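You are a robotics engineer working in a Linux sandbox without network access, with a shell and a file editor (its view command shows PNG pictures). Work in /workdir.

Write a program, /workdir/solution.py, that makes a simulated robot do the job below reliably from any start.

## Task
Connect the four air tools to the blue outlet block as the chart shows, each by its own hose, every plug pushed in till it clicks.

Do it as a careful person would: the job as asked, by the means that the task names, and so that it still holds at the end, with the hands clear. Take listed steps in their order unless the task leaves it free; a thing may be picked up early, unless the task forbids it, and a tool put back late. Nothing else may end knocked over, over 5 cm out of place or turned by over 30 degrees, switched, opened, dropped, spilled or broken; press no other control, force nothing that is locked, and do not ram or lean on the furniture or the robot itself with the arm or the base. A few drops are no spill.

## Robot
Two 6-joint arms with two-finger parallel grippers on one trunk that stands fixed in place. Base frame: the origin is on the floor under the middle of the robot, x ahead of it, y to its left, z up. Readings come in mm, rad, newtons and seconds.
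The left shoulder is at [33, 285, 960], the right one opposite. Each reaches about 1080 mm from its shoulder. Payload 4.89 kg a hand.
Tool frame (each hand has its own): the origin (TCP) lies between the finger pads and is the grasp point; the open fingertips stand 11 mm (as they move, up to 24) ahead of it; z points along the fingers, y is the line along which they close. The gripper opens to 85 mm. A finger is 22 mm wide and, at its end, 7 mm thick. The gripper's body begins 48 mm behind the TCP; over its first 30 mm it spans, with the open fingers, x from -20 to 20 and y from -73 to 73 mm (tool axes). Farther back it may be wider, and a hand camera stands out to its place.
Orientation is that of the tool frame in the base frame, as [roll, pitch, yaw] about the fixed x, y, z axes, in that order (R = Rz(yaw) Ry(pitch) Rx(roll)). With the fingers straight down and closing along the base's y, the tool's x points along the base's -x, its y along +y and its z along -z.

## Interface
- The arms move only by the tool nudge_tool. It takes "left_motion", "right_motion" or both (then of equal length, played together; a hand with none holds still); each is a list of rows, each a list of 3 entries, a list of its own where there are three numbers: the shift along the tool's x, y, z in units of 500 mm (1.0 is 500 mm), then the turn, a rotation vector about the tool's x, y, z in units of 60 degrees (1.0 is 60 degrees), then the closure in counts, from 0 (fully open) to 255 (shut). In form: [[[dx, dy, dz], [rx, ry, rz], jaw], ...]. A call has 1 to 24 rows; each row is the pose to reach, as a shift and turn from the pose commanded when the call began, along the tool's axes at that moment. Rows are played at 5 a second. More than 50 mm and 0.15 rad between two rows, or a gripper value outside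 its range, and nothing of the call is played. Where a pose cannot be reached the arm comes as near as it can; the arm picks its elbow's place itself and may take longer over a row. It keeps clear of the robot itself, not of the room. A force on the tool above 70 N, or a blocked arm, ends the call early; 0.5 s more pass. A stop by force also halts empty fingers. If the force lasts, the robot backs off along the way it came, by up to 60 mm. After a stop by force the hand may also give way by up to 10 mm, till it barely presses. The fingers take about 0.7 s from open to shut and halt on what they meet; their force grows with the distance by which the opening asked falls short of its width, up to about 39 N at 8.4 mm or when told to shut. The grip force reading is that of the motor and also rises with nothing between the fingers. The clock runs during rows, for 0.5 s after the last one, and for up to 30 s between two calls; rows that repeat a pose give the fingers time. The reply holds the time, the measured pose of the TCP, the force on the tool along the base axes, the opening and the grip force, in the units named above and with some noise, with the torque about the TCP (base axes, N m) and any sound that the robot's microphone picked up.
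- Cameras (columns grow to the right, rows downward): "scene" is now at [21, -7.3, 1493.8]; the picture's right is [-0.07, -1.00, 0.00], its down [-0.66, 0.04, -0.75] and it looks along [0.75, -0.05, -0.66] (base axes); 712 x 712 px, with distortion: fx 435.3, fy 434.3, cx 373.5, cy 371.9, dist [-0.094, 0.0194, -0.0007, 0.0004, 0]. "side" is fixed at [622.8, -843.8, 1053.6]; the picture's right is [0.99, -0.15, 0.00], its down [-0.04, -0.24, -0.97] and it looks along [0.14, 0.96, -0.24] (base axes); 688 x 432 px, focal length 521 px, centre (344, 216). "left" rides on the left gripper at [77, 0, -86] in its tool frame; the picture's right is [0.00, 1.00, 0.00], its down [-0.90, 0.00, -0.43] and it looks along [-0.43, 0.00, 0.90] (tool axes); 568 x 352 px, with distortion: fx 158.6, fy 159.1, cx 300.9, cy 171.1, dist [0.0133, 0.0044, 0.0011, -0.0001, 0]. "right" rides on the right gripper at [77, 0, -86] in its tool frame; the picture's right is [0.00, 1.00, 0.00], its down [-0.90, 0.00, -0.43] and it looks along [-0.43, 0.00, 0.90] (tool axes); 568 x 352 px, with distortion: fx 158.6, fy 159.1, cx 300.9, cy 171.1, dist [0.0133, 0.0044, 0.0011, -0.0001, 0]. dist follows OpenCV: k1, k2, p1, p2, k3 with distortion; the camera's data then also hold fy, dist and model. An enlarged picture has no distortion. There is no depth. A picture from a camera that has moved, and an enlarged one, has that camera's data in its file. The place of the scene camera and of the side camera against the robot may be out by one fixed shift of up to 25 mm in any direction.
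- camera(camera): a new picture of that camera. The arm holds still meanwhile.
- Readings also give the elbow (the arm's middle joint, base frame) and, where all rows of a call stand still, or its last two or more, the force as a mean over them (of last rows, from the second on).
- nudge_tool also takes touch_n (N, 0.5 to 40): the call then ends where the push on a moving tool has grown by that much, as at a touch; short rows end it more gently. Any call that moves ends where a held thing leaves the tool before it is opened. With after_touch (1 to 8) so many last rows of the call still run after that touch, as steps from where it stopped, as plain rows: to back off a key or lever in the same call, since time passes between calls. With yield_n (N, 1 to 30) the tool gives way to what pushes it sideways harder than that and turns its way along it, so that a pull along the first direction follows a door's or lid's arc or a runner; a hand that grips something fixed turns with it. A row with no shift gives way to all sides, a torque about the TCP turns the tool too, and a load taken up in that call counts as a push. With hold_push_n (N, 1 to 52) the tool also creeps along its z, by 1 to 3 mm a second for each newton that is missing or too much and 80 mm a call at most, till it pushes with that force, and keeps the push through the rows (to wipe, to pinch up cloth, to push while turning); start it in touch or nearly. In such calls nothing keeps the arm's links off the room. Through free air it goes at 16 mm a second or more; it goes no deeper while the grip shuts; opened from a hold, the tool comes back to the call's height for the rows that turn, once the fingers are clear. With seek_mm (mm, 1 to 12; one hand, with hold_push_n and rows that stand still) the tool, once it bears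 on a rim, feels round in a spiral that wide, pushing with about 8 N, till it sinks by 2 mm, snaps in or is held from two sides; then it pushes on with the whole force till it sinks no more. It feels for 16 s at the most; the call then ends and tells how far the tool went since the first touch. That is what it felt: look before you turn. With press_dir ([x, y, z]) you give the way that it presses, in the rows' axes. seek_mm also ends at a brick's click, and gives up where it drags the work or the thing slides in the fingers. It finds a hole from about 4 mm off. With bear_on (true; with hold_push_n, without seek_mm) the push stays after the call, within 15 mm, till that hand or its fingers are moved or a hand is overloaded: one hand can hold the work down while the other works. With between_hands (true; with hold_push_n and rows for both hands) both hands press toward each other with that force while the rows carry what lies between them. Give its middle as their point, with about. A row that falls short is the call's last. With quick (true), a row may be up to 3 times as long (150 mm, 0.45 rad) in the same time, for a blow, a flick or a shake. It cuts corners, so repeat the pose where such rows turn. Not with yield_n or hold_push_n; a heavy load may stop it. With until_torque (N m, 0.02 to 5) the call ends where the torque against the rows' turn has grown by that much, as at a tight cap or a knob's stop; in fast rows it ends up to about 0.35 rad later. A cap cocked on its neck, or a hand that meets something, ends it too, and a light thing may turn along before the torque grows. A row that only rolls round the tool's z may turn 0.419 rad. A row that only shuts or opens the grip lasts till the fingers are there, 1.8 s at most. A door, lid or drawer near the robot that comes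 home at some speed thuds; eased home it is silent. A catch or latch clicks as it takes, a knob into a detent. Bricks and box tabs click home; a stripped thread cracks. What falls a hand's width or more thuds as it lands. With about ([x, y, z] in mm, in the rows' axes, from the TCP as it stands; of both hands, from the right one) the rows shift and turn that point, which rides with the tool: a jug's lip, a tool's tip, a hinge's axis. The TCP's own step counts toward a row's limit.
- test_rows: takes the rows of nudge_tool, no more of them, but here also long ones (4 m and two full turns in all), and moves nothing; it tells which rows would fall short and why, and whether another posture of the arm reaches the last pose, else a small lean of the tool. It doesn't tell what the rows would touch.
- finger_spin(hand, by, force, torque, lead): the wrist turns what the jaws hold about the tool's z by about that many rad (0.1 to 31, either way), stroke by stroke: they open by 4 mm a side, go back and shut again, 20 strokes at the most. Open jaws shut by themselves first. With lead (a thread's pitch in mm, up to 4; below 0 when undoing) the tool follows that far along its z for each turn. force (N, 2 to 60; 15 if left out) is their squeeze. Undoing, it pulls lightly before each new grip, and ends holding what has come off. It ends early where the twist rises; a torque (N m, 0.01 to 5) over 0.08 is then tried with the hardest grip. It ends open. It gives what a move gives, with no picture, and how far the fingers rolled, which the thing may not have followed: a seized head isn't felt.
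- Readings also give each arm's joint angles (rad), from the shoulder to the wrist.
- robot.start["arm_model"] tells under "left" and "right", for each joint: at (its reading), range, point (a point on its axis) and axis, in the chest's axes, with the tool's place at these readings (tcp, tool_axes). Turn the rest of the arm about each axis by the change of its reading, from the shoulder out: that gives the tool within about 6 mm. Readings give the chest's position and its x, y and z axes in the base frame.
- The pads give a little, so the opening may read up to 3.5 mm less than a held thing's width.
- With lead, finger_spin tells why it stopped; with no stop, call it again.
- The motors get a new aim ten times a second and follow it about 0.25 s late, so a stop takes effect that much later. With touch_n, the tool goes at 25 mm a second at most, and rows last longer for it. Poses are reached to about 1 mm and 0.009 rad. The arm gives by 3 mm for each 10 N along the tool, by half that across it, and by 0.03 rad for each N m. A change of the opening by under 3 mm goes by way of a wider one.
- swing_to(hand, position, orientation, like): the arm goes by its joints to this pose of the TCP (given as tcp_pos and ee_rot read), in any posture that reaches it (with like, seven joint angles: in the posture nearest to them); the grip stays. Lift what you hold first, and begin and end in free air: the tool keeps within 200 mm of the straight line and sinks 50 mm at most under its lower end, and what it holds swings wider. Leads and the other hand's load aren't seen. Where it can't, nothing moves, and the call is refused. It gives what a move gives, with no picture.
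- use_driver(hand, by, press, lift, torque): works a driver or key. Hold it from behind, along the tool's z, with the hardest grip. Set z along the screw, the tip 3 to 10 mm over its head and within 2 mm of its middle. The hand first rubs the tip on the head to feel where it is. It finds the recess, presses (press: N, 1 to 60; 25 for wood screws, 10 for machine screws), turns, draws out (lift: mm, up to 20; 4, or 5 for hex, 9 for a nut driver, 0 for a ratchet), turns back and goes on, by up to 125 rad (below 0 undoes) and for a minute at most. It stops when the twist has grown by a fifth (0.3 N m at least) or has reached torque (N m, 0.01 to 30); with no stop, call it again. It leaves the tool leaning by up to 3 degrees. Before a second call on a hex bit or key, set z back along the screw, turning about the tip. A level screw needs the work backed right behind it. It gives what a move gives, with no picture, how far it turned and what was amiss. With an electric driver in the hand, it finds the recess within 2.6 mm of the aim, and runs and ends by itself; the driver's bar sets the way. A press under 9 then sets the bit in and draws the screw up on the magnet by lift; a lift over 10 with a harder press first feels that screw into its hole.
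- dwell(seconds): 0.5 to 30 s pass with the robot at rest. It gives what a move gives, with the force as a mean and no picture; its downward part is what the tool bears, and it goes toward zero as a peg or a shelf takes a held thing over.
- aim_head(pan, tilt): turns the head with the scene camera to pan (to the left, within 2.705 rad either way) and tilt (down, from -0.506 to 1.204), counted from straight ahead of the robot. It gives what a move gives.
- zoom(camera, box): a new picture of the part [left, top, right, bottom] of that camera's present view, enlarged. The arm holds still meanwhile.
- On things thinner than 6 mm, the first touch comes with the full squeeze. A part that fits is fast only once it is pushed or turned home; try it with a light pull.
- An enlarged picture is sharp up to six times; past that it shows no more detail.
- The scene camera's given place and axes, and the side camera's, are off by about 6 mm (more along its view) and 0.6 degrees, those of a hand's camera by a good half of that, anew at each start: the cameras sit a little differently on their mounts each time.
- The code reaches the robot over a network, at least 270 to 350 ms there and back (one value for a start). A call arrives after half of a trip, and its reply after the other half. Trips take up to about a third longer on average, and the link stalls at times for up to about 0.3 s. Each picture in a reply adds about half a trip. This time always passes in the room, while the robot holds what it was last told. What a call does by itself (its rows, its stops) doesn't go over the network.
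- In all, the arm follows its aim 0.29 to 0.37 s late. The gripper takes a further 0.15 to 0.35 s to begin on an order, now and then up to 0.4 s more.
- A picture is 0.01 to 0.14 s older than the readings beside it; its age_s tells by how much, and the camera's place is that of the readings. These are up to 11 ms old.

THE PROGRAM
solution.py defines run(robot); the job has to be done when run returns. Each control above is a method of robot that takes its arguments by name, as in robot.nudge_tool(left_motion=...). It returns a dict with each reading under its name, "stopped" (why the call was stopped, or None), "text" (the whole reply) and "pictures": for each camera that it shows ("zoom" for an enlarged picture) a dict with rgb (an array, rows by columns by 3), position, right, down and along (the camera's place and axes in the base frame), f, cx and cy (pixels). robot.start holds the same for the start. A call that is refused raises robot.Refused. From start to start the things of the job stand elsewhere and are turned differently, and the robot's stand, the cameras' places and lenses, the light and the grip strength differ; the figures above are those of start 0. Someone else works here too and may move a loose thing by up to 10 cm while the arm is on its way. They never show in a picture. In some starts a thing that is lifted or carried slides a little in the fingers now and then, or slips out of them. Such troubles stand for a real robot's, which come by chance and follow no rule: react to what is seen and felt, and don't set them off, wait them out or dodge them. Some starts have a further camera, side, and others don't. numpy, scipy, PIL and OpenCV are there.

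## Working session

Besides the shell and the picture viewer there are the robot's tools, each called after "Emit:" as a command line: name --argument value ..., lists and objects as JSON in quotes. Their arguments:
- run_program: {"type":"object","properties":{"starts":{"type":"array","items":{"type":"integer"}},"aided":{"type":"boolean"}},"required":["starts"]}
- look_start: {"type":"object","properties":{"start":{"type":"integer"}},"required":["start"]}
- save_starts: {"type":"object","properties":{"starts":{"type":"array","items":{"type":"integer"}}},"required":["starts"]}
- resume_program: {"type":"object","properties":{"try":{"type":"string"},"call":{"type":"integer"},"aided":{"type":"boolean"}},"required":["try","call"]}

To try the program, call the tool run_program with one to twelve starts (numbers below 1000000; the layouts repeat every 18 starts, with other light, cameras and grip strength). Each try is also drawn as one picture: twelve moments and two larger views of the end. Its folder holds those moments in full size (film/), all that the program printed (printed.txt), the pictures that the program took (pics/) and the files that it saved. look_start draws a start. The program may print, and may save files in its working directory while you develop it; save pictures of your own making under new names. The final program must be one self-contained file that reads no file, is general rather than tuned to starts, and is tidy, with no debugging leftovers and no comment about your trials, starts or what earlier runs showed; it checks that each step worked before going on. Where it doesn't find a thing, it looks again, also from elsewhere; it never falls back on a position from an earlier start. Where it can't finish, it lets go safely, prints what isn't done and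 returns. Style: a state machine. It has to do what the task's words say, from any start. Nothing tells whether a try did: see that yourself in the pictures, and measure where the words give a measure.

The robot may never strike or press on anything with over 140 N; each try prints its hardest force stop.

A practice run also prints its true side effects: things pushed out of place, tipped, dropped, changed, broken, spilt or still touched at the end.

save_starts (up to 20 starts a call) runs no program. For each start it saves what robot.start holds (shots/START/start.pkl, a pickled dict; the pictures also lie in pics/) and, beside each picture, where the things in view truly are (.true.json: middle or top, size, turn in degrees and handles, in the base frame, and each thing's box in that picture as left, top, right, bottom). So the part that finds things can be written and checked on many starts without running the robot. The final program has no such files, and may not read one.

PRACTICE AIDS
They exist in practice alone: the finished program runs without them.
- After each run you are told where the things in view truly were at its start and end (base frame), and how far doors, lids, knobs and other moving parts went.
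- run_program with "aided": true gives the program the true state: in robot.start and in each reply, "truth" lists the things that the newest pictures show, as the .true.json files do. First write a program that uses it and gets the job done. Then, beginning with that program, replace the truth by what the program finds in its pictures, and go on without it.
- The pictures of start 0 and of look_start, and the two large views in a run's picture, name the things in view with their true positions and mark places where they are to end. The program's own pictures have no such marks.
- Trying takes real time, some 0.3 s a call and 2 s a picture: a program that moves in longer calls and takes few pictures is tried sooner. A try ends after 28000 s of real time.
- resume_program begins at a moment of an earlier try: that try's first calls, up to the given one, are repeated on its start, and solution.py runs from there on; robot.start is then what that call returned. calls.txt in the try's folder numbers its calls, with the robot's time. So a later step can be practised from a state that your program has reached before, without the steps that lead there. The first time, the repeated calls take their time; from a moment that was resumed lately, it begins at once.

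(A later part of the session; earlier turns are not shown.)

```bash
cd /workdir; cat src/60_body.py src/70_job.py
```

```text
# ---------------------------------------------------------------------------------------
# Arms and cameras
# ---------------------------------------------------------------------------------------

class Body:
    """The robot's arms and cameras, driven by poses in the base frame."""

    def __init__(self, robot):
        self.robot = robot
        self.reading = start = robot.start
        self.sounds = ""
        self.wide = {name: View.of(picture) for name, picture in start["pictures"].items()}
        self.mount = {name: np.zeros(6) for name in self.wide}
        self.gap_asked = dict.fromkeys(SIDE, FULL_GAP)
        self.aim = {hand: Pose(np.zeros(3)) for hand in SIDE}
        self.aim_axes, self.lens, self.shoulders = {}, {}, {}
        for hand in SIDE:
            self.take_over(hand)
            tcp, axes = self.measured(hand)
            self.lens[hand] = (axes @ (self.wide[hand].origin - tcp), self.wide[hand].axes @ axes.T)
            self.shoulders[hand] = (np.array(start["chest position"])
                                    + np.array(start["arm_model"][hand]["point"][0]) @ start["chest axes"])

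    def call(self, name, **arguments):
        reply = getattr(self.robot, name)(**arguments)
        if "left_tcp_pos" in reply:
            self.reading = reply
        self.sounds += str(reply.get("heard") or "")
        return reply

    def measured(self, hand):
        """The TCP and the tool's axes (rows) as last read."""
        axes = Rotation.from_euler("xyz", self.reading[hand + "_ee_rot"]).as_matrix().T
        return np.array(self.reading[hand + "_tcp_pos"], float), axes

    def pose(self, hand):
        tcp, axes = self.measured(hand)
        yaw = wrap(math.atan2(axes[1, 1], axes[1, 0]) - math.pi / 2, self.aim[hand].yaw)
        return Pose(tcp, yaw, math.atan2(axes[2] @ heading_vector(yaw), -axes[2, 2]))

    def take_over(self, hand):
        """Count further moves from where the hand is measured to be."""
        self.aim[hand], self.aim_axes[hand] = self.pose(hand), self.measured(hand)[1]

    def force(self, hand):
        return np.array(self.reading.get(hand + "_mean force", self.reading[hand + "_force"]), float)

    def gap(self, hand):
        return float(self.reading[hand + "_finger_gap"])

    def move(self, paths, step=45.0, wait=0, rest=0, gaps=None, **options):
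        """Wait some rows, move the hands through lists of poses, rest some rows.  False if stopped early."""
        self.gap_asked.update(gaps or {})
        plans = {}
        for hand, path in paths.items():
            last = self.aim[hand]
            plans[hand] = [last] * wait
            for goal in path:
                angle = math.hypot(goal.yaw - last.yaw, goal.tilt - last.tilt)
                count = max(1, math.ceil(max(math.dist(goal.tcp, last.tcp) / step, angle / 0.14)))
                plans[hand] += [last.toward(goal, (k + 1) / count) for k in range(count)]
                last = goal
        total = max(map(len, plans.values())) + rest
        for first in range(0, total, 24):
            motions = {}
            for hand, plan in plans.items():
                poses = [plan[min(k, len(plan) - 1)] for k in range(first, min(total, first + 24))]
                motions[hand + "_motion"] = [self.row_for(hand, pose) for pose in poses]
                self.aim[hand], self.aim_axes[hand] = poses[-1], poses[-1].axes
            if self.call("nudge_tool", **motions, **options)["stopped"]:
                for hand in paths:
                    self.take_over(hand)
                return False
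        return True

    def row_for(self, hand, pose):
        axes = self.aim_axes[hand]
        shift = axes @ (pose.tcp - self.aim[hand].tcp) / 500
        turn = Rotation.from_matrix(axes @ pose.axes.T).as_rotvec() / math.radians(60)
        closure = np.interp(self.gap_asked[hand], [0, 13.3, 27, 35, FULL_GAP], [255, 215, 175, 150, 0])
        return [shift.tolist(), turn.tolist(), round(closure)]

    def settle(self, hand, goal):
        """Go to a pose nearby, taking out what earlier moves have left undone.  True if there."""
        for _ in range(3):
            tcp, axes = self.measured(hand)
            if math.dist(tcp, goal.tcp) < 1.2 and np.abs(axes - goal.axes).max() < 0.02:
                break
            self.take_over(hand)
            self.move({hand: [goal]}, step=6.0, rest=1)
        return math.dist(self.measured(hand)[0], goal.tcp) < 2.5

    def push_along(self, hand, way, tare):
        """How hard the hand pushes along a way; below 0 if it pulls."""
        return (tare - self.force(hand)) @ way

    def press(self, hand, way, tare, low, high):
        """Shift the hand along a way till its push is between low and high.  True if it is."""
        for _ in range(4):
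            push = self.push_along(hand, way, tare)
            if low < push < high:
                return True
            self.move({hand: [self.aim[hand].shifted(way * ((low + high) / 2 - push) / STIFFNESS)]}, step=1.5, rest=2)
        return low < self.push_along(hand, way, tare) < high

    def camera_pose(self, hand, eye, yaw, tilt):
        """The pose that has the hand's camera at this point."""
        pose = Pose(eye, yaw, tilt)
        return pose.shifted(-self.lens[hand][0] @ pose.axes)

    def look(self, camera):
        self.wide[camera] = View.of(self.call("camera", camera=camera)["pictures"][camera])
        return self.wide[camera].remounted(self.mount[camera])

    def zoom(self, camera, box):
        """An enlarged picture of at least this box, as far as the camera's field goes."""
        size = self.wide[camera].size
        box = np.clip(np.reshape(box, (2, 2)), 0, size)
        half = size * np.clip(((box[1] - box[0]) / size).max(), 1 / 6, 0.98) / 2
        middle = np.clip(box.mean(0), half, size - half)
        reply = self.call("zoom", camera=camera, box=[round(v) for v in (*(middle - half), *(middle + half))])
        return View.of(reply["pictures"]["zoom"]).remounted(self.mount[camera])

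    def zoom_on(self, camera, points):
        """An enlarged picture that holds these points."""
        view = self.wide[camera]
        if camera in SIDE:
            (tcp, axes), (offset, lens_axes) = self.measured(camera), self.lens[camera]
            view = replace(view, origin=tcp + offset @ axes, axes=lens_axes @ axes)
        pixels = view.remounted(self.mount[camera]).project(np.reshape(points, (-1, 3)))
        return self.zoom(camera, [pixels.min(0), pixels.max(0)])

    def zoom_round(self, camera, point, reach):
        return self.zoom_on(camera, point + corners(*[(-reach, reach)] * 2, (0,)).T)


# ---------------------------------------------------------------------------------------
# The job
# ---------------------------------------------------------------------------------------

class Job:
    """The state machine.  Each state is a method that returns the next state, or None at the end."""

    MOST_TASKS = 45

    # Where a camera looks at the couplers from: how far to its side it aims, the hand's yaw and tilt,
    # the camera's distance and rise (degrees), and half the width that it takes in.
    CALIBRATION_VIEWS = [(130, 0, 35, 270, 38, 150), (170, 45, 20, 200, 50, 90),
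                         (170, 0, 0, 180, 60, 110), (170, -45, 20, 200, 50, 90)]
    # Where a camera looks at the hoses from, in the row's frame, and the hand's tilt (degrees).
    SURVEY_VIEWS = [(-150, 195, 300, 0), (-330, 300, 260, 25)]
    # How these places change when a look is repeated.
    OTHER_PLACES = [(0, 0, 0), (-30, 45, 30), (20, -20, 70), (-60, 10, 110)]

    def __init__(self, robot):
        self.body = Body(robot)
        self.row = self.connections = self.planner = None
        self.task = self.target = self.tare = None
        self.calibrated, self.views = False, []
        self.clicked, self.seat_gaps = set(), {}
        self.looks, self.setbacks, self.moves = Counter(), Counter(), Counter()
        self.tasks = 0

    def run(self):
        state = self.find_row
        while state:
            try:
                state = state()
            except self.body.robot.Refused as refusal:
                print("Refused:", refusal)
                state = None if state == self.finish else self.finish

    def again(self, state, most):
        """The same state once more, or the end if it has had that many looks."""
        self.looks[state.__name__] += 1
        return state if self.looks[state.__name__] < most else self.finish

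    # Finding things ----------------------------------------------------------------------

    def find_row(self):
        """Find the outlet block with the head's camera, and from it the row of couplers."""
        body, look = self.body, self.looks["find_row"]
        body.move({hand: [self.parked(hand)] for hand in SIDE})
        if look:
            body.call("aim_head", pan=[0.0, 0.3, -0.3][look % 3], tilt=[0.72, 0.55, 0.9][look // 3])
        for box in block_candidates(body.look("scene")):
            view = body.zoom("scene", box + [-8, -14, 8, 8])
            self.row = row_from_outlets(view)
            if self.row:
                return self.read_chart
        return self.again(self.find_row, 9)

    def read_chart(self):
        """Read the chart and the labels: with the head's camera, and failing that with the hands'."""
        body, row, look = self.body, self.row, self.looks["read_chart"]
        if look >= 2 and not self.calibrated:
            return self.calibrate
        labels = {}
        for group in (TOOLS[:2], OUTLETS, TOOLS[2:]):
            left = row.offsets[group]
            camera = self.viewpoint(look, row.point(-90, left.mean(), 230), 15)
            view = body.zoom_on(camera, row.point(*corners((0, 80), (left.max() + 50, left.min() - 50), (30, 80))))
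            labels.update(dict.fromkeys(group, view))
        camera = self.viewpoint(look, row.point(-220, 120 * (-1) ** look, 260), 50)
        half = 330 + 60 * (look % 2)
        chart = body.zoom_on(camera, row.point(*corners((120, 300), (-half, half), (30, 260))))
        self.connections = read_connections(chart.upright(), labels, row)
        if self.connections is None:
            return self.again(self.read_chart, 6)
        print("Couplers for each hose, counted from the left:", self.connections)
        return self.survey if self.calibrated else self.calibrate

    def viewpoint(self, look, eye, tilt):
        """The head's camera for the first two looks; after that a hand's, brought to this eye point."""
        if look < 2:
            return "scene"
        hand = "left" if eye[1] > 0 else "right"
        self.travel(hand, self.body.camera_pose(hand, eye + 20 * (look - 2) * UP, self.row.yaw, math.radians(tilt)))
        return hand

    def calibrate(self):
        """Fit the row and the hand cameras' mounts to the holes, seen from several sides."""
        body, row = self.body, self.row
        change = self.OTHER_PLACES[self.looks["calibrate"]]
        for left, yaw, tilt, distance, rise, half in self.CALIBRATION_VIEWS:
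            poses = {}
            for hand, side in SIDE.items():
                heading = row.yaw + side * math.radians(yaw)
                eye = (row.point(change[0], side * (left + abs(change[1])), COUPLER_HEIGHT)
                       - distance * heading_vector(heading, -math.radians(rise)))
                poses[hand] = [body.camera_pose(hand, eye, heading, math.radians(tilt))]
            body.move(poses, rest=2)
            for hand, side in SIDE.items():
                box = corners((-15, 15), (side * left - half, side * left + half), (25, 60))
                self.views.append((hand, body.zoom_on(hand, row.point(*box))))
        sightings = match_holes(row, self.views)
        for tolerance in (3.0, 0.8, 0.8):
            if min(sum(sighting[0] == hand for sighting in sightings) for hand in SIDE) < 7:
                return self.again(self.calibrate, 3)
            fitted, mounts, errors = adjust(row, sightings)
            sightings = list(itertools.compress(sightings, errors < tolerance))
        self.row, self.calibrated = fitted, True
        body.mount.update(mounts)
        return self.survey if self.connections else self.read_chart

    def survey(self):
        """Look at all the hoses from four places."""
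        body, row = self.body, self.row
        change = self.OTHER_PLACES[self.looks["survey"] % len(self.OTHER_PLACES)]
        sights = []
        for *place, tilt in self.SURVEY_VIEWS:
            ahead, left, height = np.add(place, change)
            body.move({hand: [body.camera_pose(hand, row.point(ahead, side * left, height), row.yaw, math.radians(tilt))]
                       for hand, side in SIDE.items()}, rest=1, gaps=dict.fromkeys(SIDE, FULL_GAP))
            for hand, side in SIDE.items():
                sights.append(Sight(body.zoom_on(hand, row.point(*corners((-240, 20), (-side * 50, side * 470), (0,))))))
        hoses = [find_hose(sights, row, colour, couplers) for colour, couplers in self.connections.items()]
        self.planner = Planner(row, body.shoulders, self.connections, [hose for hose in hoses if hose])
        return self.choose

    def choose(self):
        """Pick the next task.  Where a hose wasn't seen whole, look from elsewhere first."""
        hoses = self.planner.hoses
        if self.count_seated() == len(COUPLER_OFFSETS) or self.tasks == self.MOST_TASKS:
            return self.finish
        doubtful = sum(hose.whole for hose in hoses) < len(self.connections)
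        if doubtful and self.looks["survey"] == 0:
            return self.again(self.survey, 5)
        self.task = self.planner.next_task(self.clicked, self.setbacks, self.moves)
        if self.task is None:
            return self.again(self.survey, 5)
        self.looks["survey"] = 0
        self.tasks += 1
        return self.approach

    def count_seated(self):
        """How many clicked plugs are seen as deep as when first seen.  Those that have come out are struck off."""
        count = 0
        for hose in self.planner.hoses:
            gaps = {seat: -SHOULDER_AHEAD - self.row.local(plug.centre)[0] for seat, plug in zip(hose.seats, hose.plugs)}
            for coupler in self.clicked.intersection(self.connections[hose.colour]):
                if coupler in gaps and gaps[coupler] < self.seat_gaps.setdefault(coupler, min(gaps[coupler], 1.8)) + 1.2:
                    count += 1
                elif coupler in gaps or hose.whole:
                    self.clicked.remove(coupler)
        return count

    # Handling a plug ---------------------------------------------------------------------

    def approach(self):
        """Hover over the plug or hose, and see that it still lies there."""
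        body, task, row = self.body, self.task, self.row
        hand, colour = task.hold.hand, task.hose.colour
        if not self.travel(hand, task.grip.backed(55), task.gap):
            return self.fail("the hand met something on its way")
        self.target = expected = task.hold.plug_at(task.grip)
        sight = Sight(body.zoom_round(hand, expected.centre, 42))
        if not task.on_boot:
            across = task.grip.backed(-20).tcp + np.outer(np.arange(-3, 4), task.grip.axes[1])
            there = sight.view.sample(sight.share[colour], across).max() > 0.5
            return self.take if there or task.in_mouth else self.fail("it isn't where it was")
        plug = fit_plug([sight], colour, expected, [3.0, 2.5, 0.5, 0.12, 0.02], row.bench)
        if not plug.seen or math.dist(plug.centre, expected.centre) > 6:
            return self.fail("the plug isn't where it was")
        if not task.in_mouth:
            self.target = replace(expected, centre=np.r_[plug.centre[:2], expected.centre[2]], yaw=plug.yaw)
            task.way_in[-1] = task.hold.pose_for(self.target.centre, plug.yaw, expected.pitch)
        return self.take

    def take(self):
        """Go down till the fingertips feel the bench, slide them to their place, and close them."""
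        body, task = self.body, self.task
        hand, entry = task.hold.hand, task.way_in[0]
        if len(task.way_in) > 1:
            body.move({hand: [entry.backed(55)]}, step=20.0, rest=1)
        self.tare = body.force(hand)
        body.take_over(hand)
        body.move({hand: [entry, entry.shifted(-2.5 * UP)]}, step=5.0, touch_n=8.0)
        body.take_over(hand)
        if body.aim[hand].tcp[2] > entry.tcp[2] + 2.5:
            return self.fail("the fingers landed on something")
        z = body.aim[hand].tcp[2] + max(body.push_along(hand, -UP, self.tare), 0.0) / STIFFNESS
        if len(task.way_in) > 1 and not body.move({hand: [pose.at_height(z + 0.7) for pose in task.way_in]}, step=5.0,
                                                  wait=3, gaps={hand: SLIDE_GAP}, touch_n=10.0):
            return self.fail("the fingers met something on the bench")
        body.move({hand: [task.grip.at_height(z)]}, rest=1)
        body.move({hand: [body.aim[hand]]}, rest=2, gaps={hand: 0.0})
        if not self.holding():
            return self.fail("the fingers didn't close on it alone")
        tcp, axes = body.measured(hand)
        task.hold = replace(task.hold, place=axes @ (self.target.centre + 0.7 * UP - tcp) * [1, 0, 1])
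        return self.lay_down if task.path else self.push if task.in_mouth else self.carry

    def holding(self):
        task = self.task
        low, high = (12.0, 17.5) if task.on_boot else (1.5, 15.0 if task.in_mouth else 7.5)
        return low < self.body.gap(task.hold.hand) < high

    def before_hole(self, distance):
        """The pose that has the held plug's nose this far in front of its hole."""
        centre = self.row.holes[self.task.coupler] - (NOSE_AHEAD + distance) * self.row.axes[0]
        return self.task.hold.pose_for(centre + 0.3 * UP, self.row.yaw)

    def above_hole(self):
        return self.before_hole(STAND_OFF + 4).shifted((CARRY_HEIGHT - COUPLER_HEIGHT) * UP)

    def carry(self):
        """Lift the plug and bring it in front of its coupler."""
        body, task = self.body, self.task
        above, goal = self.above_hole(), self.before_hole(STAND_OFF)
        path = [*self.planner.way_out(task, above.tcp[2]), above, above.toward(goal, 0.7), goal]
        arrived = body.move({task.hold.hand: path}, step=20.0, rest=2)
        if not self.holding():
            return self.fail("the plug slipped out")
        return self.line_up if arrived else self.fail("the hand met something on its way")

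    def line_up(self):
        """See how the plug sits in the fingers, and set its nose before the hole."""
        body, task = self.body, self.task
        hand = task.hold.hand
        pose = body.pose(hand)
        expected = task.hold.plug_at(pose)
        sight = Sight(body.zoom_round(hand, expected.centre, 32), dim=0.1)
        plug = fit_plug([sight], task.hose.colour, expected, [2.0, 0.7, 0.3, 0.02, 0.02], self.row.bench)
        if not plug.seen or math.dist(plug.centre, expected.centre) > 5:
            return self.put_back("the plug has shifted in the fingers")
        task.hold = replace(task.hold, place=pose.axes @ ((plug.centre + expected.centre) / 2 - pose.tcp))
        self.tare = body.force(hand)
        return self.push if body.settle(hand, self.before_hole(5)) else self.put_back("the coupler is out of reach")

    def depth(self):
        """How far the nose is in its hole, if the plug hasn't slid in the fingers."""
        return (self.body.measured(self.task.hold.hand)[0] - self.before_hole(0).tcp) @ self.row.axes[0]

    def advance(self, distance, line):
        """Push on by one step along the line through this point, giving way a little sideways.  Returns the push."""
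        body, hand, way = self.body, self.task.hold.hand, self.row.axes[0]
        give = 0.25 * (body.force(hand) - self.tare) + 0.6 * (line - body.measured(hand)[0])
        give = np.clip(give - (give @ way) * way, -2.0, 2.0)
        body.move({hand: [body.aim[hand].shifted(distance * way + give)]}, step=3.0, rest=2)
        return body.push_along(hand, way, self.tare)

    def push(self):
        """Push the plug in till it snaps and meets its stop; if it bears on the rim instead, feel for the hole."""
        body, task = self.body, self.task
        hand, line, body.sounds = task.hold.hand, self.before_hole(0).tcp, ""
        latched = task.in_mouth and task.coupler in self.seat_gaps
        entered, sought, last = task.in_mouth, False, 16.0
        push = self.advance(max(-self.depth(), 2.0), line)
        for _ in range(18):
            if not self.holding():
                return self.fail("the plug slipped out")
            if "snap" in body.sounds:
                last = min(last, self.depth() + 2.5)
            if push > (17.0 if "snap" in body.sounds else 26.0) or self.depth() > last:
                break
            entered = entered or (self.depth() > 3.5 and push < 14)
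            if push > 11 and self.depth() < 2 and not entered:
                if sought:
                    break
                body.move({hand: [body.aim[hand]]}, rest=2, hold_push_n=10.0, seek_mm=6.0,
                          press_dir=(body.aim_axes[hand] @ self.row.axes[0]).tolist())
                body.take_over(hand)
                sought, line = True, body.aim[hand].tcp
            push = self.advance(2.2, line)
        if latched:
            self.seat_gaps[task.coupler] += 0.2
        if latched or "snap" in body.sounds:
            return self.try_pull
        if not entered or (task.in_mouth and task.on_boot and self.setbacks[task.coupler] % 3 == 0):
            return self.put_back("the plug doesn't go in")
        body.press(hand, self.row.axes[0], self.tare, -2.0, 5.0)
        return self.fail("the plug didn't snap in")

    def try_pull(self):
        """Pull lightly on the plug; if it stays in, let it go."""
        body, hand, way = self.body, self.task.hold.hand, self.row.axes[0]
        body.press(hand, way, self.tare, -2.0, 8.0)
        seated = body.measured(hand)[0]
        held = body.press(hand, way, self.tare, -6.5, -1.8)
        if not held or "pop" in body.sounds or (seated - body.measured(hand)[0]) @ way > 3:
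            return self.put_back("the plug came out again") if self.task.on_boot else self.fail("the plug isn't fast")
        self.clicked.add(self.task.coupler)
        print(f"The {self.task.hose.colour} hose has clicked into coupler {self.task.coupler}.")
        return self.withdraw

    def put_back(self, why):
        """Draw the held plug back from the coupler, to lay it down and take it afresh."""
        body, task = self.body, self.task
        self.note_setback(why)
        body.move({task.hold.hand: [self.before_hole(STAND_OFF + 4)]}, step=6.0)
        above = self.above_hole()
        rest = task.hold.pose_for(self.row.point(-75, self.row.offsets[task.coupler], PLUG_RADIUS), self.row.yaw)
        task.path = [above, *(self.planner.laying_path(task.hose, task.hold, above) or [rest.backed(50), rest])]
        return self.lay_down

    def lay_down(self):
        """Carry what the hand holds along the task's path, and set it on the bench."""
        body, task = self.body, self.task
        hand, (*way, spot) = task.hold.hand, task.path
        self.moves[task.coupler] += 1
        body.move({hand: way}, step=16.0)
        body.move({hand: [spot]}, step=5.0, touch_n=6.0)
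        return self.withdraw

    def note_setback(self, why):
        print(f"The {self.task.hose.colour} hose: {why}.")
        self.setbacks[self.task.coupler] += 1

    def fail(self, why):
        self.note_setback(why)
        return self.withdraw

    def withdraw(self):
        """Open the fingers a little and lift the hand clear."""
        self.let_go(self.task.hold.hand)
        return self.survey

    def finish(self):
        """Take the hands away, and say what is left undone."""
        if self.task:
            self.let_go(self.task.hold.hand)
        self.body.move({hand: [self.parked(hand)] for hand in SIDE}, gaps=dict.fromkeys(SIDE, FULL_GAP))
        if self.planner is None:
            print("Nothing is connected: the couplers or the chart could not be made out.")
        for colour, couplers in (self.connections or {}).items():
            missing = sorted(set(couplers) - self.clicked)
            print(f"The {colour} hose " + (f"is NOT in couplers {missing}." if missing else "is connected."))

    # Moves that several states share -----------------------------------------------------

    def parked(self, hand):
        return Pose(self.body.shoulders[hand] + [500.0, 40.0 * SIDE[hand], 130.0])

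    def travel(self, hand, goal, gap=FULL_GAP):
        """Bring an empty hand to a pose from above, while the other one makes room."""
        other = next(name for name in SIDE if name != hand)
        above = goal.at_height(max(goal.tcp[2], self.row.bench + TRAVEL_HEIGHT))
        return self.body.move({hand: [above, goal], other: [self.parked(other)]}, rest=1, gaps={hand: gap})

    def let_go(self, hand):
        body = self.body
        shut = body.gap_asked[hand] == 0
        lifted = body.aim[hand].backed(30)
        body.move({hand: [lifted, lifted.at_height(max(lifted.tcp[2], self.row.bench + TRAVEL_HEIGHT))]}, step=25.0,
                  wait=5 * shut, gaps={hand: max(self.task.gap, body.gap(hand) + 8)} if shut else None)


def run(robot):
    Job(robot).run()
```

```bash
cd /workdir; cat src/20_view.py src/30_row.py src/50_hoses.py
```

```text
# ---------------------------------------------------------------------------------------
# Pictures
# ---------------------------------------------------------------------------------------

@dataclass
class View:
    """A picture with its camera."""

    rgb: np.ndarray
    origin: np.ndarray
    axes: np.ndarray
    focal: np.ndarray
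    centre: np.ndarray
    dist: np.ndarray

    @classmethod
    def of(cls, picture):
        return cls(np.asarray(picture["rgb"]), np.array(picture["position"], float),
                   np.array([picture["right"], picture["down"], picture["along"]], float),
                   np.array([picture["f"], picture.get("fy", picture["f"])], float),
                   np.array([picture["cx"], picture["cy"]], float) - 0.5,
                   np.array(picture.get("dist", np.zeros(5)), float))

    def remounted(self, mount):
        """The view with the camera shifted by mount[:3] and turned by mount[3:], in its own axes."""
        return replace(self, origin=self.origin + mount[:3] @ self.axes,
                       axes=Rotation.from_rotvec(mount[3:]).as_matrix() @ self.axes)

    def upright(self):
        """The view turned by half a turn, if it stands on its head."""
        if self.axes[1, 2] < 0:
            return self
        return replace(self, rgb=self.rgb[::-1, ::-1].copy(), axes=self.axes * [[-1], [-1], [1]],
                       centre=self.size - 1 - self.centre)

    @property
    def size(self):
        return np.array(self.rgb.shape[1::-1])

    def scale(self, points):
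        """Pixels per mm at these points."""
        return self.focal[0] / np.maximum((points - self.origin) @ self.axes[2], 1.0)

    def project(self, points):
        local = (np.asarray(points) - self.origin) @ self.axes.T
        flat = local[..., :2] / np.maximum(local[..., 2:], 1.0)
        if self.dist.any():
            radius2 = np.minimum((flat ** 2).sum(-1, keepdims=True), 5.0)
            flat = flat * (1 + self.dist[0] * radius2 + self.dist[1] * radius2 ** 2)
        return self.centre + self.focal * flat

    def shows(self, point, margin=8):
        pixel = self.project(point)
        return bool((pixel > margin).all() and (pixel < self.size - margin).all())

    def rays(self, pixels):
        flat = (np.asarray(pixels, float).reshape(-1, 1, 2) - self.centre) / self.focal
        flat = cv2.undistortPoints(flat, np.eye(3), self.dist)[:, 0]
        return unit(np.column_stack([flat, np.ones(len(flat))]) @ self.axes)

    def on_plane(self, pixels, point, normal=UP):
        """Where the rays of these pixels meet a plane."""
        rays = self.rays(pixels)
        return self.origin + rays * ((point - self.origin) @ normal / (rays @ normal))[:, None]

    def sample(self, image, points, outside=0.0):
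        """The values of a map of this picture at points in space."""
        pixels = self.project(points).astype(np.float32)
        flat = pixels.reshape(-1, 2)
        padded = np.resize(flat, (-(-len(flat) // 256), 256, 2))
        values = cv2.remap(image, padded, None, cv2.INTER_LINEAR, borderValue=float(outside))
        return values.ravel()[:len(flat)].reshape(pixels.shape[:-1])


def blur(image, sigma):
    return cv2.GaussianBlur(image.astype(np.float32), (0, 0), sigma)


def ramp(value, low, high):
    return np.clip((value - low) / (high - low), 0.0, 1.0)


class Colours:
    """Hue, colourfulness and brightness of a picture, balanced on its grey parts.  Colours darker than dim count less."""

    def __init__(self, rgb, dim=0.4):
        image = blur(rgb, 0.6)
        pixels = image[::3, ::3].reshape(-1, 3)
        white = np.full(3, 128.0)
        for tolerance in (0.4, 0.15):
            balanced = pixels * white.mean() / white
            top = balanced.max(1)
            grey = (top - balanced.min(1) < tolerance * top) & (top > 0.4 * np.percentile(top, 85))
            if grey.sum() > 50:
                white = np.median(pixels[grey], 0) + 1.0
        red, green, blue = np.moveaxis(image / white, -1, 0).astype(np.float32)
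        warm, lush = red - (green + blue) / 2, (green - blue) * math.sqrt(0.75)
        self.hue = np.degrees(np.arctan2(lush, warm))
        self.light = np.maximum(red, np.maximum(green, blue))
        self.vivid = np.hypot(warm, lush) / (self.light + dim)

    def near(self, hue, width):
        """1 where the hue is within width of the given one, fading out beyond."""
        return ramp(np.abs((self.hue - hue + 180) % 360 - 180), 1.5 * width, width)

    def share(self, colour):
        """How much of each pixel has the colour of this hose."""
        width = 9.0 if colour == "yellow" else 15.0
        return (ramp(self.vivid / VIVID[colour], 0.15, 0.95) * self.near(HUE[colour], width)).astype(np.float32)


def find_holes(view):
    """The pixel and width of each dark round hole in a brass face."""
    colours = Colours(view.rgb)
    brass = ((colours.vivid > 0.17) & (colours.near(BRASS_HUE, 18.0) > 0.5)).astype(np.uint8)
    red = blur(view.rgb[..., 0], 0.6)
    holes = []
    bright = cv2.morphologyEx(red, cv2.MORPH_CLOSE, np.ones((41, 41), np.uint8))
    for face in (brass, brass & (red > 0.6 * bright)):
        outlines, nesting = cv2.findContours(face, cv2.RETR_CCOMP, cv2.CHAIN_APPROX_NONE)
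        for outline, links in zip(outlines, nesting[0] if outlines else []):
            if links[3] < 0 or len(outline) < 16:
                continue
            middle, axes, _ = ellipse = cv2.fitEllipse(outline)
            inner, ring = np.zeros((2,) + face.shape, np.uint8)
            cv2.ellipse(inner, (middle, (0.6 * axes[0], 0.6 * axes[1]), ellipse[2]), 1, -1)
            cv2.ellipse(ring, (middle, (1.4 * axes[0], 1.4 * axes[1]), ellipse[2]), 1, 2)
            if (cv2.contourArea(outline) > 0.92 * math.pi * axes[0] * axes[1] / 4
                    and min(axes) > 0.35 * max(axes) and inner.any() and ring.any()
                    and np.median(red[inner > 0]) < 0.8 * np.median(red[ring > 0])
                    and all(math.dist(middle, other[:2]) > width / 2 for *other, width in holes)):
                holes.append((*middle, max(axes)))
    return np.array(holes).reshape(-1, 3)


# ---------------------------------------------------------------------------------------
# The row of couplers
# ---------------------------------------------------------------------------------------

@dataclass
class Row:
    """The couplers: middle of the row of holes, and the heading in which plugs go in."""

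    middle: np.ndarray
    yaw: float
    offsets: np.ndarray

    @property
    def bench(self):
        return self.middle[2] - COUPLER_HEIGHT

    @property
    def axes(self):
        return np.array([heading_vector(self.yaw), heading_vector(self.yaw + math.pi / 2), UP])

    @property
    def holes(self):
        return self.middle + np.outer(self.offsets, self.axes[1])

    def point(self, ahead, left, height):
        """From the row's own frame (ahead of the holes, to the left, over the bench)."""
        local = np.stack(np.broadcast_arrays(ahead, left, height), -1)
        return self.middle + (local - COUPLER_HEIGHT * UP) @ self.axes

    def local(self, points):
        return (points - self.middle) @ self.axes.T + COUPLER_HEIGHT * UP

    def inset(self, points):
        """How far these points are from the bench's edges; below 0 beyond them."""
        local = self.local(points)
        return np.minimum(local[..., 0] + BENCH_FRONT, BENCH_SIDE - np.abs(local[..., 1]))

    def boxes(self):
        """The block, the holders and the couplers, as spans in the row's own frame."""
        boxes = [((21, 64), (-109, 109), (0, 77)), ((11, 70), (-124, 124), (0, 5))]
        for index, left in enumerate(self.offsets):
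            boxes.append(((0, 22 if index in OUTLETS else 44), (left - 10, left + 10), (33, 53)))
            if index in TOOLS:
                boxes.append(((10, 80), (left - 30, left + 30), (0, 27)))
                boxes.append(((41, 66), (left - 26, left + 26), (0, 63)))
        return boxes

    def solid(self):
        """Points that fill those boxes."""
        grids = [np.meshgrid(*[np.linspace(low, high, 2 + int((high - low) / 6)) for low, high in box])
                 for box in self.boxes()]
        return np.concatenate([self.point(*grid).reshape(-1, 3) for grid in grids])


def block_candidates(view):
    """Pixel boxes of the broad blue things in a wide picture, those with most brass on them first."""
    colours = Colours(view.rgb)
    blue = ((colours.near(HUE["blue"] + 2, 10.0) > 0.5) & (colours.vivid > 0.12)).astype(np.uint8)
    blue = cv2.morphologyEx(blue, cv2.MORPH_CLOSE, np.ones((3, 13), np.uint8))
    blue = cv2.morphologyEx(blue, cv2.MORPH_OPEN, np.ones((11, 11), np.uint8))
    count, labels, stats, _ = cv2.connectedComponentsWithStats(blue)
    brass = np.bincount(labels.ravel(), (colours.near(BRASS_HUE, 15.0) * colours.vivid).ravel(), count)
    ranked = sorted(range(1, count), key=lambda k: -brass[k])
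    return [np.array([left, top, left + width, top + height], float) for left, top, width, height, _ in stats[ranked[:4]]]


def row_from_outlets(view):
    """The row, from four evenly spaced holes in a picture of the block; None if they aren't there."""
    holes = find_holes(view)
    best, least = None, 0.4
    for four in itertools.combinations(holes[np.argsort(holes[:, 0])][:9], 4):
        pixels = np.array(four)[:, :2]
        span = COUPLER_OFFSETS[OUTLETS[0]] - COUPLER_OFFSETS[OUTLETS[-1]]
        scale = math.dist(pixels[0], pixels[-1]) / span
        if abs(np.median(np.array(four)[:, 2]) / scale - HOLE_WIDTH) > 2.5:
            continue
        ray = view.rays(pixels.mean(0))[0]
        guess = view.origin + ray * view.focal[0] / scale / (ray @ view.axes[2])
        fit = least_squares(lambda x: (view.project(Row(x[:3], x[3], COUPLER_OFFSETS).holes[OUTLETS])
                                       - pixels).ravel() / scale, [*guess, 0.0], x_scale=[1, 1, 1, 0.01])
        if np.abs(fit.fun).max() < least + 0.4:
            best, least = Row(fit.x[:3], fit.x[3], COUPLER_OFFSETS), np.abs(fit.fun).max() - 0.4
    return best


def match_holes(row, views):
    """Sightings (hand, view, coupler, pixel) of the holes in the hands' views; the row may be well off."""
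    found = [(hand, view, find_holes(view)) for hand, view in views]

    def misses(view, holes, shifts):
        """For each shift, each found hole's distance (mm) from each coupler."""
        points = row.holes + shifts[:, None]
        scale = view.scale(points)[:, None]
        apart = np.linalg.norm(view.project(points)[:, None] - holes[:, None, :2], axis=-1) / scale
        return np.where(np.abs(holes[:, None, 2] / scale / HOLE_WIDTH - 1.2) < 0.5, apart, np.inf)

    shifts = corners(*[np.arange(-42, 43, 6)] * 3).T
    shift = shifts[[sum(np.minimum(misses(view, holes, shifts).min(-1), 16).sum(-1) for _, view, holes in found).argmin()]]
    return [(hand, view, int(apart.argmin()), hole[:2]) for hand, view, holes in found
            for hole, apart in zip(holes, misses(view, holes, shift)[0]) if apart.min() < 16]


def adjust(row, sightings):
    """Fit the row and each hand camera's mount to sightings (hand, view, coupler, pixel).

    Returns the row, the mounts and each sighting's remaining error in mm.
    """
    def unpack(x):
        fitted = Row(row.middle + x[:3], row.yaw + x[3] / 200, COUPLER_OFFSETS + x[4:12])
        return fitted, {hand: x[k:k + 6] / [1, 1, 1, 200, 200, 200] for hand, k in zip(SIDE, (12, 18))}

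    def errors(x):
        fitted, mounts = unpack(x)
        holes = fitted.holes
        return np.array([(view.remounted(mounts[hand]).project(holes[index]) - pixel) / view.scale(holes[index])
                         for hand, view, index, pixel in sightings])

    spread = np.r_[[50.0] * 3, 20.0, [0.5] * 8, [5.0] * 3, [2.0] * 3, [5.0] * 3, [2.0] * 3]
    x = np.zeros(24)
    for softness in (20.0, 2.0):
        x = least_squares(lambda x: np.r_[errors(x).ravel() / 0.15, x / spread], x,
                          loss="soft_l1", f_scale=softness).x
    return *unpack(x), np.linalg.norm(errors(x), axis=1)


# ---------------------------------------------------------------------------------------
# Hoses and plugs
# ---------------------------------------------------------------------------------------

@dataclass
class Plug:
    """A plug's centre, the way its nose points, and how well the pictures bear that out (0 to 1)."""

    centre: np.ndarray
    yaw: float
    pitch: float = 0.0
    quality: float = 0.0

    @property
    def axis(self):
        return heading_vector(self.yaw, self.pitch)

    @property
    def seen(self):
        return self.quality > 0.4

    def points(self):
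        return self.centre + np.outer(np.linspace(-CONE_BEHIND, SHOULDER_AHEAD + 3, 8), self.axis)


@dataclass
class Hose:
    """A hose's middle line, from plugs[0] to plugs[1], and the coupler that each nose is in, if any."""

    colour: str
    line: np.ndarray
    plugs: list
    seats: list

    def from_end(self, end):
        """The same hose, with that end first."""
        return Hose(self.colour, self.line[::-1], self.plugs[::-1], self.seats[::-1]) if end else self

    @property
    def whole(self):
        return all(plug.seen for plug in self.plugs)


class Sight:
    """A view, with where the hoses' colours are in it."""

    def __init__(self, view, dim=0.4):
        self.view = view
        self.colours = Colours(view.rgb, dim)
        self.share = {colour: self.colours.share(colour) for colour in HUE}

    def clues(self, colour, row):
        """Two maps for a hose: how thick its colour lies, and odds that are above 0 on it and 0 where it may hide."""
        def grown(mask, width):
            return cv2.dilate(mask.astype(np.uint8), np.ones((width, width), np.uint8)) > 0

        fixtures = np.zeros(self.view.rgb.shape[:2], np.uint8)
        for box in row.boxes():
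            outline = cv2.convexHull(self.view.project(row.point(*corners(*box))).round().astype(np.int32))
            cv2.fillConvexPoly(fixtures, outline, 1)
        share, scale = self.share[colour], self.view.scale(row.point(-100, 0, 0))
        if colour == "blue":  # The block is blue too, but darker.
            share = np.where(grown(fixtures, 5), share * ramp(self.colours.light, 0.65, 0.9), share)
        kernel = np.ones((2 * round(15 * scale) + 1,) * 2)
        broad = grown(cv2.morphologyEx((share > 0.3).astype(np.uint8), cv2.MORPH_OPEN, kernel), 7)
        others = sum(self.share[other] for other in HUE if other != colour)
        hidden = np.where(fixtures, -0.7, np.where(grown(others > 0.4, 3), 0.0, -1.2))
        odds = np.maximum(-1.2 + 1.9 * ramp(blur(share, 1.0), 0.0, 0.8) ** 0.6, hidden)
        return blur(share * ~broad, 4 * scale), np.where(broad, 0.0, odds).astype(np.float32)


def boot_contrast(sights, colour, centres, yaws, pitches):
    """For plugs in these poses near one place, how well the boot fills this colour's outline (0 to 1)."""
    along = np.tile([-1.5, -4.0, -6.5, -9.0, -11.5, -15.0, -17.0, -19.0, -24.0], 2)[:, None]
    flank_side = np.repeat([1, -1], len(along) // 2)[:, None]
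    radius = np.interp(-along, [CONE_BEHIND, BOOT_BEHIND], [PLUG_RADIUS, HOSE_RADIUS])
    round_rim = np.linspace(0.6, math.pi - 0.6, 7)[:, None]
    place, centre, axis = centres.mean(0), centres[:, None], heading_vector(yaws, pitches)[:, None]
    contrasts = []
    for sight in sights:
        view, scale = sight.view, sight.view.scale(place)
        if view.shows(place):
            share, soft = blur(sight.share[colour], max(0.5, 0.8 * scale)), max(1.3, 1.3 / scale)
            side = np.cross(axis, unit(centre - view.origin))
            sine, side = np.maximum(np.linalg.norm(side, axis=-1, keepdims=True), 0.4), unit(side)
            flank = centre + along * axis + radius * flank_side * side
            rim = centre + PLUG_RADIUS * (np.cos(round_rim) * side + np.sin(round_rim) * np.cross(axis, side))
            contrasts.append(sum(
                weight * (view.sample(share, edge - soft * outward) - view.sample(share, edge + soft * outward)).mean(1)
                for edge, outward, weight in ((flank, flank_side * side, 0.65), (rim, axis / sine, 0.35))))
    return np.mean(contrasts, axis=0) if contrasts else np.zeros(len(centres))


def fit_plug(sights, colour, guess, spread, floor):
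    """The plug near guess that suits the views best, found by drawing ever closer samples.

    spread is how far off the guess may be: along the plug, sideways, upward, in yaw and in pitch.
    """
    frame = np.array([heading_vector(guess.yaw), heading_vector(guess.yaw + math.pi / 2), UP])

    def poses(offsets):
        return guess.centre + offsets[..., :3] @ frame, guess.yaw + offsets[..., 3], guess.pitch + offsets[..., 4]

    random = np.random.default_rng(0)
    middle, cover = np.zeros(5), np.diag(np.square(spread))
    for count in (1200, 500, 300, 250, 250, 250, 250):
        offsets = random.multivariate_normal(middle, cover, count)
        offsets[:, 2] = np.maximum(offsets[:, 2], floor + PLUG_RADIUS - guess.centre[2])
        merit = boot_contrast(sights, colour, *poses(offsets)) - 0.008 * np.square(offsets / spread).sum(1)
        best = offsets[np.argsort(-merit)[:25]]
        middle, cover = best.mean(0), 1.3 * np.cov(best.T) + np.diag(np.square(spread)) / 2500
    return Plug(*poses(middle), float(boot_contrast(sights, colour, *poses(middle[None]))[0]))


def plug_in_coupler(sights, row, colour, coupler):
    """The plug of this colour whose nose is in a coupler, or None."""
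    home = Plug(row.point(-SHOULDER_AHEAD - 4, row.offsets[coupler], COUPLER_HEIGHT), row.yaw)
    plug = fit_plug(sights, colour, home, [6.0, 0.8, 0.8, 0.04, 0.06], row.bench)
    nose = plug.centre + NOSE_AHEAD * plug.axis - row.holes[coupler]
    return plug if plug.seen and nose @ row.axes[0] > -4 and np.abs(row.axes[1:] @ nose).max() < 5 else None


def loose_plugs(sights, thick, row, colour, taken):
    """The plugs of this colour apart from those taken, the surest first.  They are sought where it lies thickest."""
    spots = row.point(*np.meshgrid(np.arange(-BENCH_FRONT - 10, 110, 3.0), np.arange(-520, 520, 3.0), [7, 14, 23, 34])).reshape(-1, 3)
    values = np.array([sight.view.sample(image, spots, np.nan) for sight, image in zip(sights, thick)])
    promise = np.nansum(values, axis=0) / np.maximum(np.isfinite(values).sum(0), 2)
    yaws, plugs = np.arange(0, 2 * math.pi, 0.2), []
    for plug in taken:
        promise[np.linalg.norm(spots - plug.centre + 10 * plug.axis, axis=1) < 40] = 0.0
    while len(plugs) < 6 and promise.max() > 0.35 and len(taken) + sum(plug.quality > 0.55 for plug in plugs) < 2:
        spot = spots[promise.argmax()]
        centres = spot + 8 * heading_vector(yaws)
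        best = boot_contrast(sights, colour, centres, yaws, 0.0).argmax()
        plugs.append(fit_plug(sights, colour, Plug(centres[best], yaws[best]), [4.0, 3.0, 4.0, 0.25, 0.12], row.bench))
        promise[np.linalg.norm((spots - spot) * [1, 1, 0.5], axis=1) < 22] = 0.0
    distinct = []
    for plug in sorted(plugs, key=lambda plug: -plug.quality):
        if (plug.seen and row.local(plug.centre)[0] > -BENCH_FRONT - 12
                and all(math.dist(plug.centre, other.centre) > 13 for other in taken + distinct)):
            distinct.append(plug)
    return distinct


def follow(support, plug, floor, goals):
    """The line from a plug along its hose that gathers most support (a beam search); it ends at any of the goals."""
    bends = np.array(list(itertools.product([-0.7, -0.4, -0.22, -0.1, 0, 0.1, 0.22, 0.4, 0.7], [-0.6, -0.2, 0, 0.2, 0.6])))
    best = plug.centre - np.outer(TRACE_STEP * np.arange(4), plug.axis)
    lines, angles, scores, most = best[None], np.array([[plug.yaw + math.pi, -plug.pitch]]), np.zeros(1), 0.0
    for _ in range(round((HOSE_LENGTH + BOOT_BEHIND) / TRACE_STEP) + 2):
        parent = np.repeat(np.arange(len(lines)), len(bends))
        last, bend = lines[parent, -1], np.tile(bends, (len(lines), 1))
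        angles = angles[parent] + bend
        lowest = np.arcsin(np.clip((floor + HOSE_RADIUS - last[:, 2]) / TRACE_STEP, -1.0, 0.5))
        angles[:, 1] = np.clip(angles[:, 1], lowest, 1.5)
        tips = last + TRACE_STEP * heading_vector(*angles.T)
        scores = (scores[parent] + (support(tips) + support((tips + last) / 2)) / 2
                  - np.square(bend) @ [2.5, 3.0] - 0.002 * (tips[:, 2] - floor) - 0.5)
        order = np.argsort(-scores)[:2500]
        cells = np.round(tips[order] / 1.3).astype(np.int64) @ [1, 4000, 16000000]
        keep = order[np.sort(np.unique(cells, return_index=True)[1])[:200]]
        lines, angles = np.concatenate([lines[parent[keep]], tips[keep, None]], axis=1), angles[keep]
        doubled = np.linalg.norm(lines[:, :-3] - lines[:, -1:], axis=-1).min(1) < 7
        scores = scores[keep] - 3.0 * doubled
        leader = lines[scores.argmax()]
        if any(math.dist(leader[-1], goal) < 9 for goal in goals):
            return leader
        if scores.max() > most:
            best, most = leader, scores.max()
        elif scores.max() < most - 15:
            break
    return best


def far_end(sights, row, colour, line):
    """The line and the plug at its end.  A hose that hangs over the edge is taken as going straight on."""
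    over = np.flatnonzero(row.inset(line[8:]) < -15)
    line = line[:8 + over[0]] if len(over) else line
    step = line[-1] - line[-4]
    tip = Plug(line[-1], math.atan2(step[1], step[0]))
    if not len(over):
        return line, fit_plug(sights, colour, tip, [7.0, 3.0, 6.0, 0.3, 0.3], row.bench)
    missing = (HOSE_LENGTH + 2 * BOOT_BEHIND) / TRACE_STEP - len(line)
    line = np.vstack([line, tip.centre + np.outer(TRACE_STEP * np.arange(1, missing), tip.axis)])
    return line, replace(tip, centre=line[-1])


def find_hose(sights, row, colour, couplers):
    """Find a hose's plugs and trace it from one to the other; None if neither is seen."""
    thick, odds = zip(*(sight.clues(colour, row) for sight in sights))

    def support(points):
        return sum(sight.view.sample(image, points) for sight, image in zip(sights, odds))

    ends = [(plug, coupler) for coupler in couplers if (plug := plug_in_coupler(sights, row, colour, coupler))]
    ends += [(plug, None) for plug in loose_plugs(sights, thick, row, colour, [plug for plug, _ in ends])]
    if not ends:
        return None
    plugs, seats = map(list, zip(*ends[:2]))
    line = follow(support, plugs[0], row.bench, [plug.centre - 4 * TRACE_STEP * plug.axis for plug in plugs[1:]])
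    if len(plugs) == 1:
        line, plug = far_end(sights, row, colour, line)
        return Hose(colour, line, [plugs[0], plug], [*seats, None])
    back = follow(support, plugs[1], row.bench, line[len(line) // 3:])
    line = line[:np.linalg.norm(line - back[-1], axis=1).argmin() + 1] if len(back) > 5 else line
    bridge = np.linspace(line[-1], back[-1], round(math.dist(line[-1], back[-1]) / TRACE_STEP) + 1)
    return Hose(colour, np.vstack([line[:-1], bridge[:-1], back[::-1]]), plugs, seats)
```

```bash
cd /workdir; cat dev/build.sh dev/log.py dev/top.py dev/t11.py dev/ld.py; ls shots | head -30; nproc; free -g
```

```text
#!/bin/bash
cd /workdir; cat src/[0-9]*.py > dev/core.py
if [ "$1" = final ]; then cp dev/core.py solution.py; elif [ -n "$1" ]; then cat dev/core.py "$@" > solution.py; fi


# ---- development logging ----
import pickle, dataclasses, builtins, time as _time
np.set_printoptions(precision=1, suppress=True, linewidth=200)
LOG=open('log.txt','w'); DUMP=[]
def log(*a): builtins.print(*a,file=LOG); LOG.flush()
def print(*a): log('>>',*a)
def plain(x):
    if dataclasses.is_dataclass(x): return {'__c':type(x).__name__,**{f.name:plain(getattr(x,f.name)) for f in dataclasses.fields(x)}}
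    if isinstance(x,Sight): return plain(x.view)
    if isinstance(x,dict): return {k:plain(v) for k,v in x.items()}
    if isinstance(x,(list,tuple)): return [plain(v) for v in x]
    return x
_call=Body.call; NCALL=[0]
def call(self,name,**a):
    r=_call(self,name,**a); NCALL[0]+=1
    if name=='nudge_tool':
        hs=[h for h in SIDE if h+'_motion' in a]
        o={k:v for k,v in a.items() if 'motion' not in k}
        if len(hs)==1 or r['stopped'] or r.get('heard'):
            h=hs[0]; log('   c%d t%.0f'%(NCALL[0],r['time_s']),h[0],len(a[h+'_motion']),o or '',self.measured(h)[0],'e',self.measured(h)[0]-self.aim[h].tcp,'F',self.force(h),'gap',self.gap(h),(r['stopped'] or '')[:60],r.get('heard') or '', r['text'][:300].replace('\n',' ') if 'seek_mm' in a else '')
    return r
Body.call=call
_fit=fit_plug; JOB=[None]; STATE=['']
def fit_plug(sights,colour,guess,spread,floor):
    p=_fit(sights,colour,guess,spread,floor)
    if len(sights)==1:
        fr=np.array([heading_vector(guess.yaw), heading_vector(guess.yaw + math.pi / 2), UP])
        log('   fit',STATE[0],fr@(p.centre-guess.centre),'dyaw %.2f dpitch %.2f q %.2f'%(p.yaw-guess.yaw,p.pitch-guess.pitch,p.quality))
        DUMP.append(plain(dict(kind=STATE[0],view=sights[0].view,colour=colour,guess=guess,plug=p,call=NCALL[0])))
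    return p
_find=find_hose; LAST=[None]
def find_hose(sights,*a): LAST[0]=sights; return _find(sights,*a)
def wrapstate(n):
    f=getattr(Job,n)
    def g(self):
        STATE[0]=n; log('--',n,'c%d t%.0f'%(NCALL[0],self.body.reading['time_s']))
        r=f(self)
        if n in('take','line_up'): log('   place',self.task.hold.place,'grip',self.body.reading[self.task.hold.hand+'_gripper_force'])
        if n=='calibrate': log(self.row,self.body.mount)
        if n=='survey':
            DUMP.append(plain(dict(kind=n,views=LAST[0],row=self.row,hoses=self.planner.hoses,call=NCALL[0],setbacks=dict(self.setbacks))))
            for h in self.planner.hoses: log('   ',h.colour,len(h.line),'' if h.whole else 'NOTWHOLE',h.seats,*['%s y%.0f q%.2f'%(self.row.local(p.centre),math.degrees(wrap(p.yaw)),p.quality) for p in h.plugs])
        if n=='choose' and self.task and r==self.approach:
            t=self.task; log('   TASK',t.hose.colour,t.coupler,t.hold.hand,'tilt %.0f'%math.degrees(t.hold.tilt),'boot' if t.on_boot else 'hose',self.row.local(t.grip.tcp),'slide %.0f'%((t.way_in[0].tcp-t.grip.tcp)@heading_vector(t.grip.yaw)) if len(t.way_in)>1 else '','INMOUTH' if t.in_mouth else '',('RELOC to %s'%self.row.local(t.path[-1].tcp)) if t.path else '')
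            DUMP.append(plain(dict(kind='task',task=t)))
        return r
    g.__name__=n; setattr(Job,n,g)
for n in 'find_row read_chart calibrate survey choose approach take carry line_up push try_pull lay_down withdraw finish'.split(): wrapstate(n)
def run(robot):
    job=Job(robot); t0=_time.time()
    try: job.run()
    except Exception:
        import traceback; log(traceback.format_exc()); builtins.print(traceback.format_exc())
    finally:
        pickle.dump(DUMP,open('d.pkl','wb'))
        builtins.print('clicked',len(job.clicked),'tasks',job.tasks,'setbacks',dict(+job.setbacks),'moves',dict(+job.moves),'real %.0f'%(_time.time()-t0))
Job.MOST_TASKS=22
"""top.py run.start[:from[:to]] : top-view sketches of the surveys with tasks"""
from ld import *
import sys,cv2
from core import *
COL={'red':(0,0,220),'yellow':(0,200,230),'green':(0,170,0),'blue':(230,80,0)}
def sketch(d,task,label,S=0.5):
    im=np.full((int(400*S),int(1040*S),3),235,np.uint8); row=d['row']
    def px(p):
        l=row.local(np.asarray(p)); return np.stack([(520-l[...,1])*S,(100-l[...,0])*S],-1)
    I=lambda p: tuple(int(round(v*8)) for v in p)
    cv2.polylines(im,[px(row.point(np.array([100,-235,-235,100]),np.array([430,430,-455,-455]),0)).round().astype(np.int32)],False,(150,150,150),1)
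    for b in row.boxes():
        cv2.fillConvexPoly(im,cv2.convexHull(px(row.point(*corners(*b))).round().astype(np.int32)),(170,170,170))
    segs=[]
    for h in d['hoses']:
        for a,b in zip(h.line[:-1],h.line[1:]): segs.append(((a[2]+b[2])/2,a,b,COL[h.colour],2))
        for p in h.plugs:
            if p.seen: segs.append((p.centre[2],p.centre-13*p.axis,p.centre+12*p.axis,COL[h.colour],5)); segs.append((p.centre[2],p.centre,p.centre+22*p.axis,(60,60,60),1))
    for z,a,b,c,w in sorted(segs,key=lambda s:s[0]): cv2.line(im,I(px(a)),I(px(b)),c,w,cv2.LINE_AA,3)
    if task:
        cv2.circle(im,I(px(task.grip.tcp)),60,(255,0,255),1,cv2.LINE_AA,3)
        goal=task.path[-1].tcp if task.path else row.holes[task.coupler]
        cv2.line(im,I(px(task.grip.tcp)),I(px(goal)),(255,0,255),1,cv2.LINE_AA,3)
    cv2.putText(im,label,(2,12),0,0.45,(0,0,0),1,cv2.LINE_AA); im[-1]=0; im[:,-1]=0
    return im
if __name__=='__main__':
  ims=[]
  for a in sys.argv[1:]:
    run,*rng=a.split(':'); r,s=run.split('.')
    D=load(f'../runs/{int(r):03d}_start{s}/d.pkl'); S=[]
    for d in D:
        if d['kind']=='survey': S.append([d,None])
        if d['kind']=='task': S[-1][1]=d['task']
    lo=int(rng[0]) if rng else 0; hi=int(rng[1])+1 if len(rng)>1 else len(S) if not rng else lo+1
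    for i in range(lo,min(hi,len(S))): ims.append(sketch(*S[i],f'{run}:{i} c{S[i][0]["call"]}'))
  while len(ims)%3: ims.append(ims[0]*0)
  cv2.imwrite('a.png',np.vstack([np.hstack(ims[i:i+3]) for i in range(0,len(ims),3)]))
from ld import *
from core import *
import sys,glob,time,re
CON={'yellow':[1,5],'blue':[4,7],'red':[0,3],'green':[2,6]}
SH={'left':np.array([33,285,960.]),'right':np.array([33,-285,960.])}
import core,pickle
def un2(x):
    return [un(d) for d in x if d['kind']=='survey']
for run in sys.argv[1:]:
    run,*n=run.split(":")
    r,s=run.split('.'); S=un2(pickle.load(open(f'../runs/{int(r):03d}_start{s}/d.pkl','rb')))
    for i,d in enumerate(S[:int(n[0])] if n else S):
        row=d['row']; P=Planner(row,SH,CON,d['hoses']); t0=time.time()
        cl={k:0 for h in d['hoses'] for k in h.seats if k is not None}
        t=P.next_task(set(cl),Counter(),Counter())
        cs=[]
        for h in (h.from_end(e) for h in d['hoses'] for e in (0,1)):
            if h.seats[0] is None:
                k=P.plug_task(h,P.coupler_for(h)); cs.append('%s%d:%.0f%s'%(h.colour[0],P.coupler_for(h),P.cost(h),'X' if k is None else 's%.0f'%((k.way_in[0].tcp-k.grip.tcp)@heading_vector(k.grip.yaw)) if len(k.way_in)>1 else ''))
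        if t: P.way_out(t,830)
        print(run,i,' '.join(cs),'=>',t and (t.hose.colour,t.coupler,t.hold.hand[0],round(math.degrees(t.hold.tilt)),t.on_boot,row.local(t.grip.tcp).round().tolist(),t.path and row.local(t.path[-1].tcp).round().tolist()),'%.1fs'%(time.time()-t0))
import pickle,core,numpy as np
np.set_printoptions(precision=2,suppress=True,linewidth=200)
def un(x):
    if isinstance(x,dict):
        if '__c' in x: return getattr(core,x['__c'])(**{k:un(v) for k,v in x.items() if k!='__c'})
        return {k:un(v) for k,v in x.items()}
    if isinstance(x,list): return [un(v) for v in x]
    return x
def load(f): return un(pickle.load(open(f,'rb')))
0
1
10
11
12
13
14
15
16
17
2
3
4
5
6
7
8
9
2
               total        used        free      shared  buff/cache   available
Mem:               3           0           3           0           0           3
Swap:              0           0           0
```

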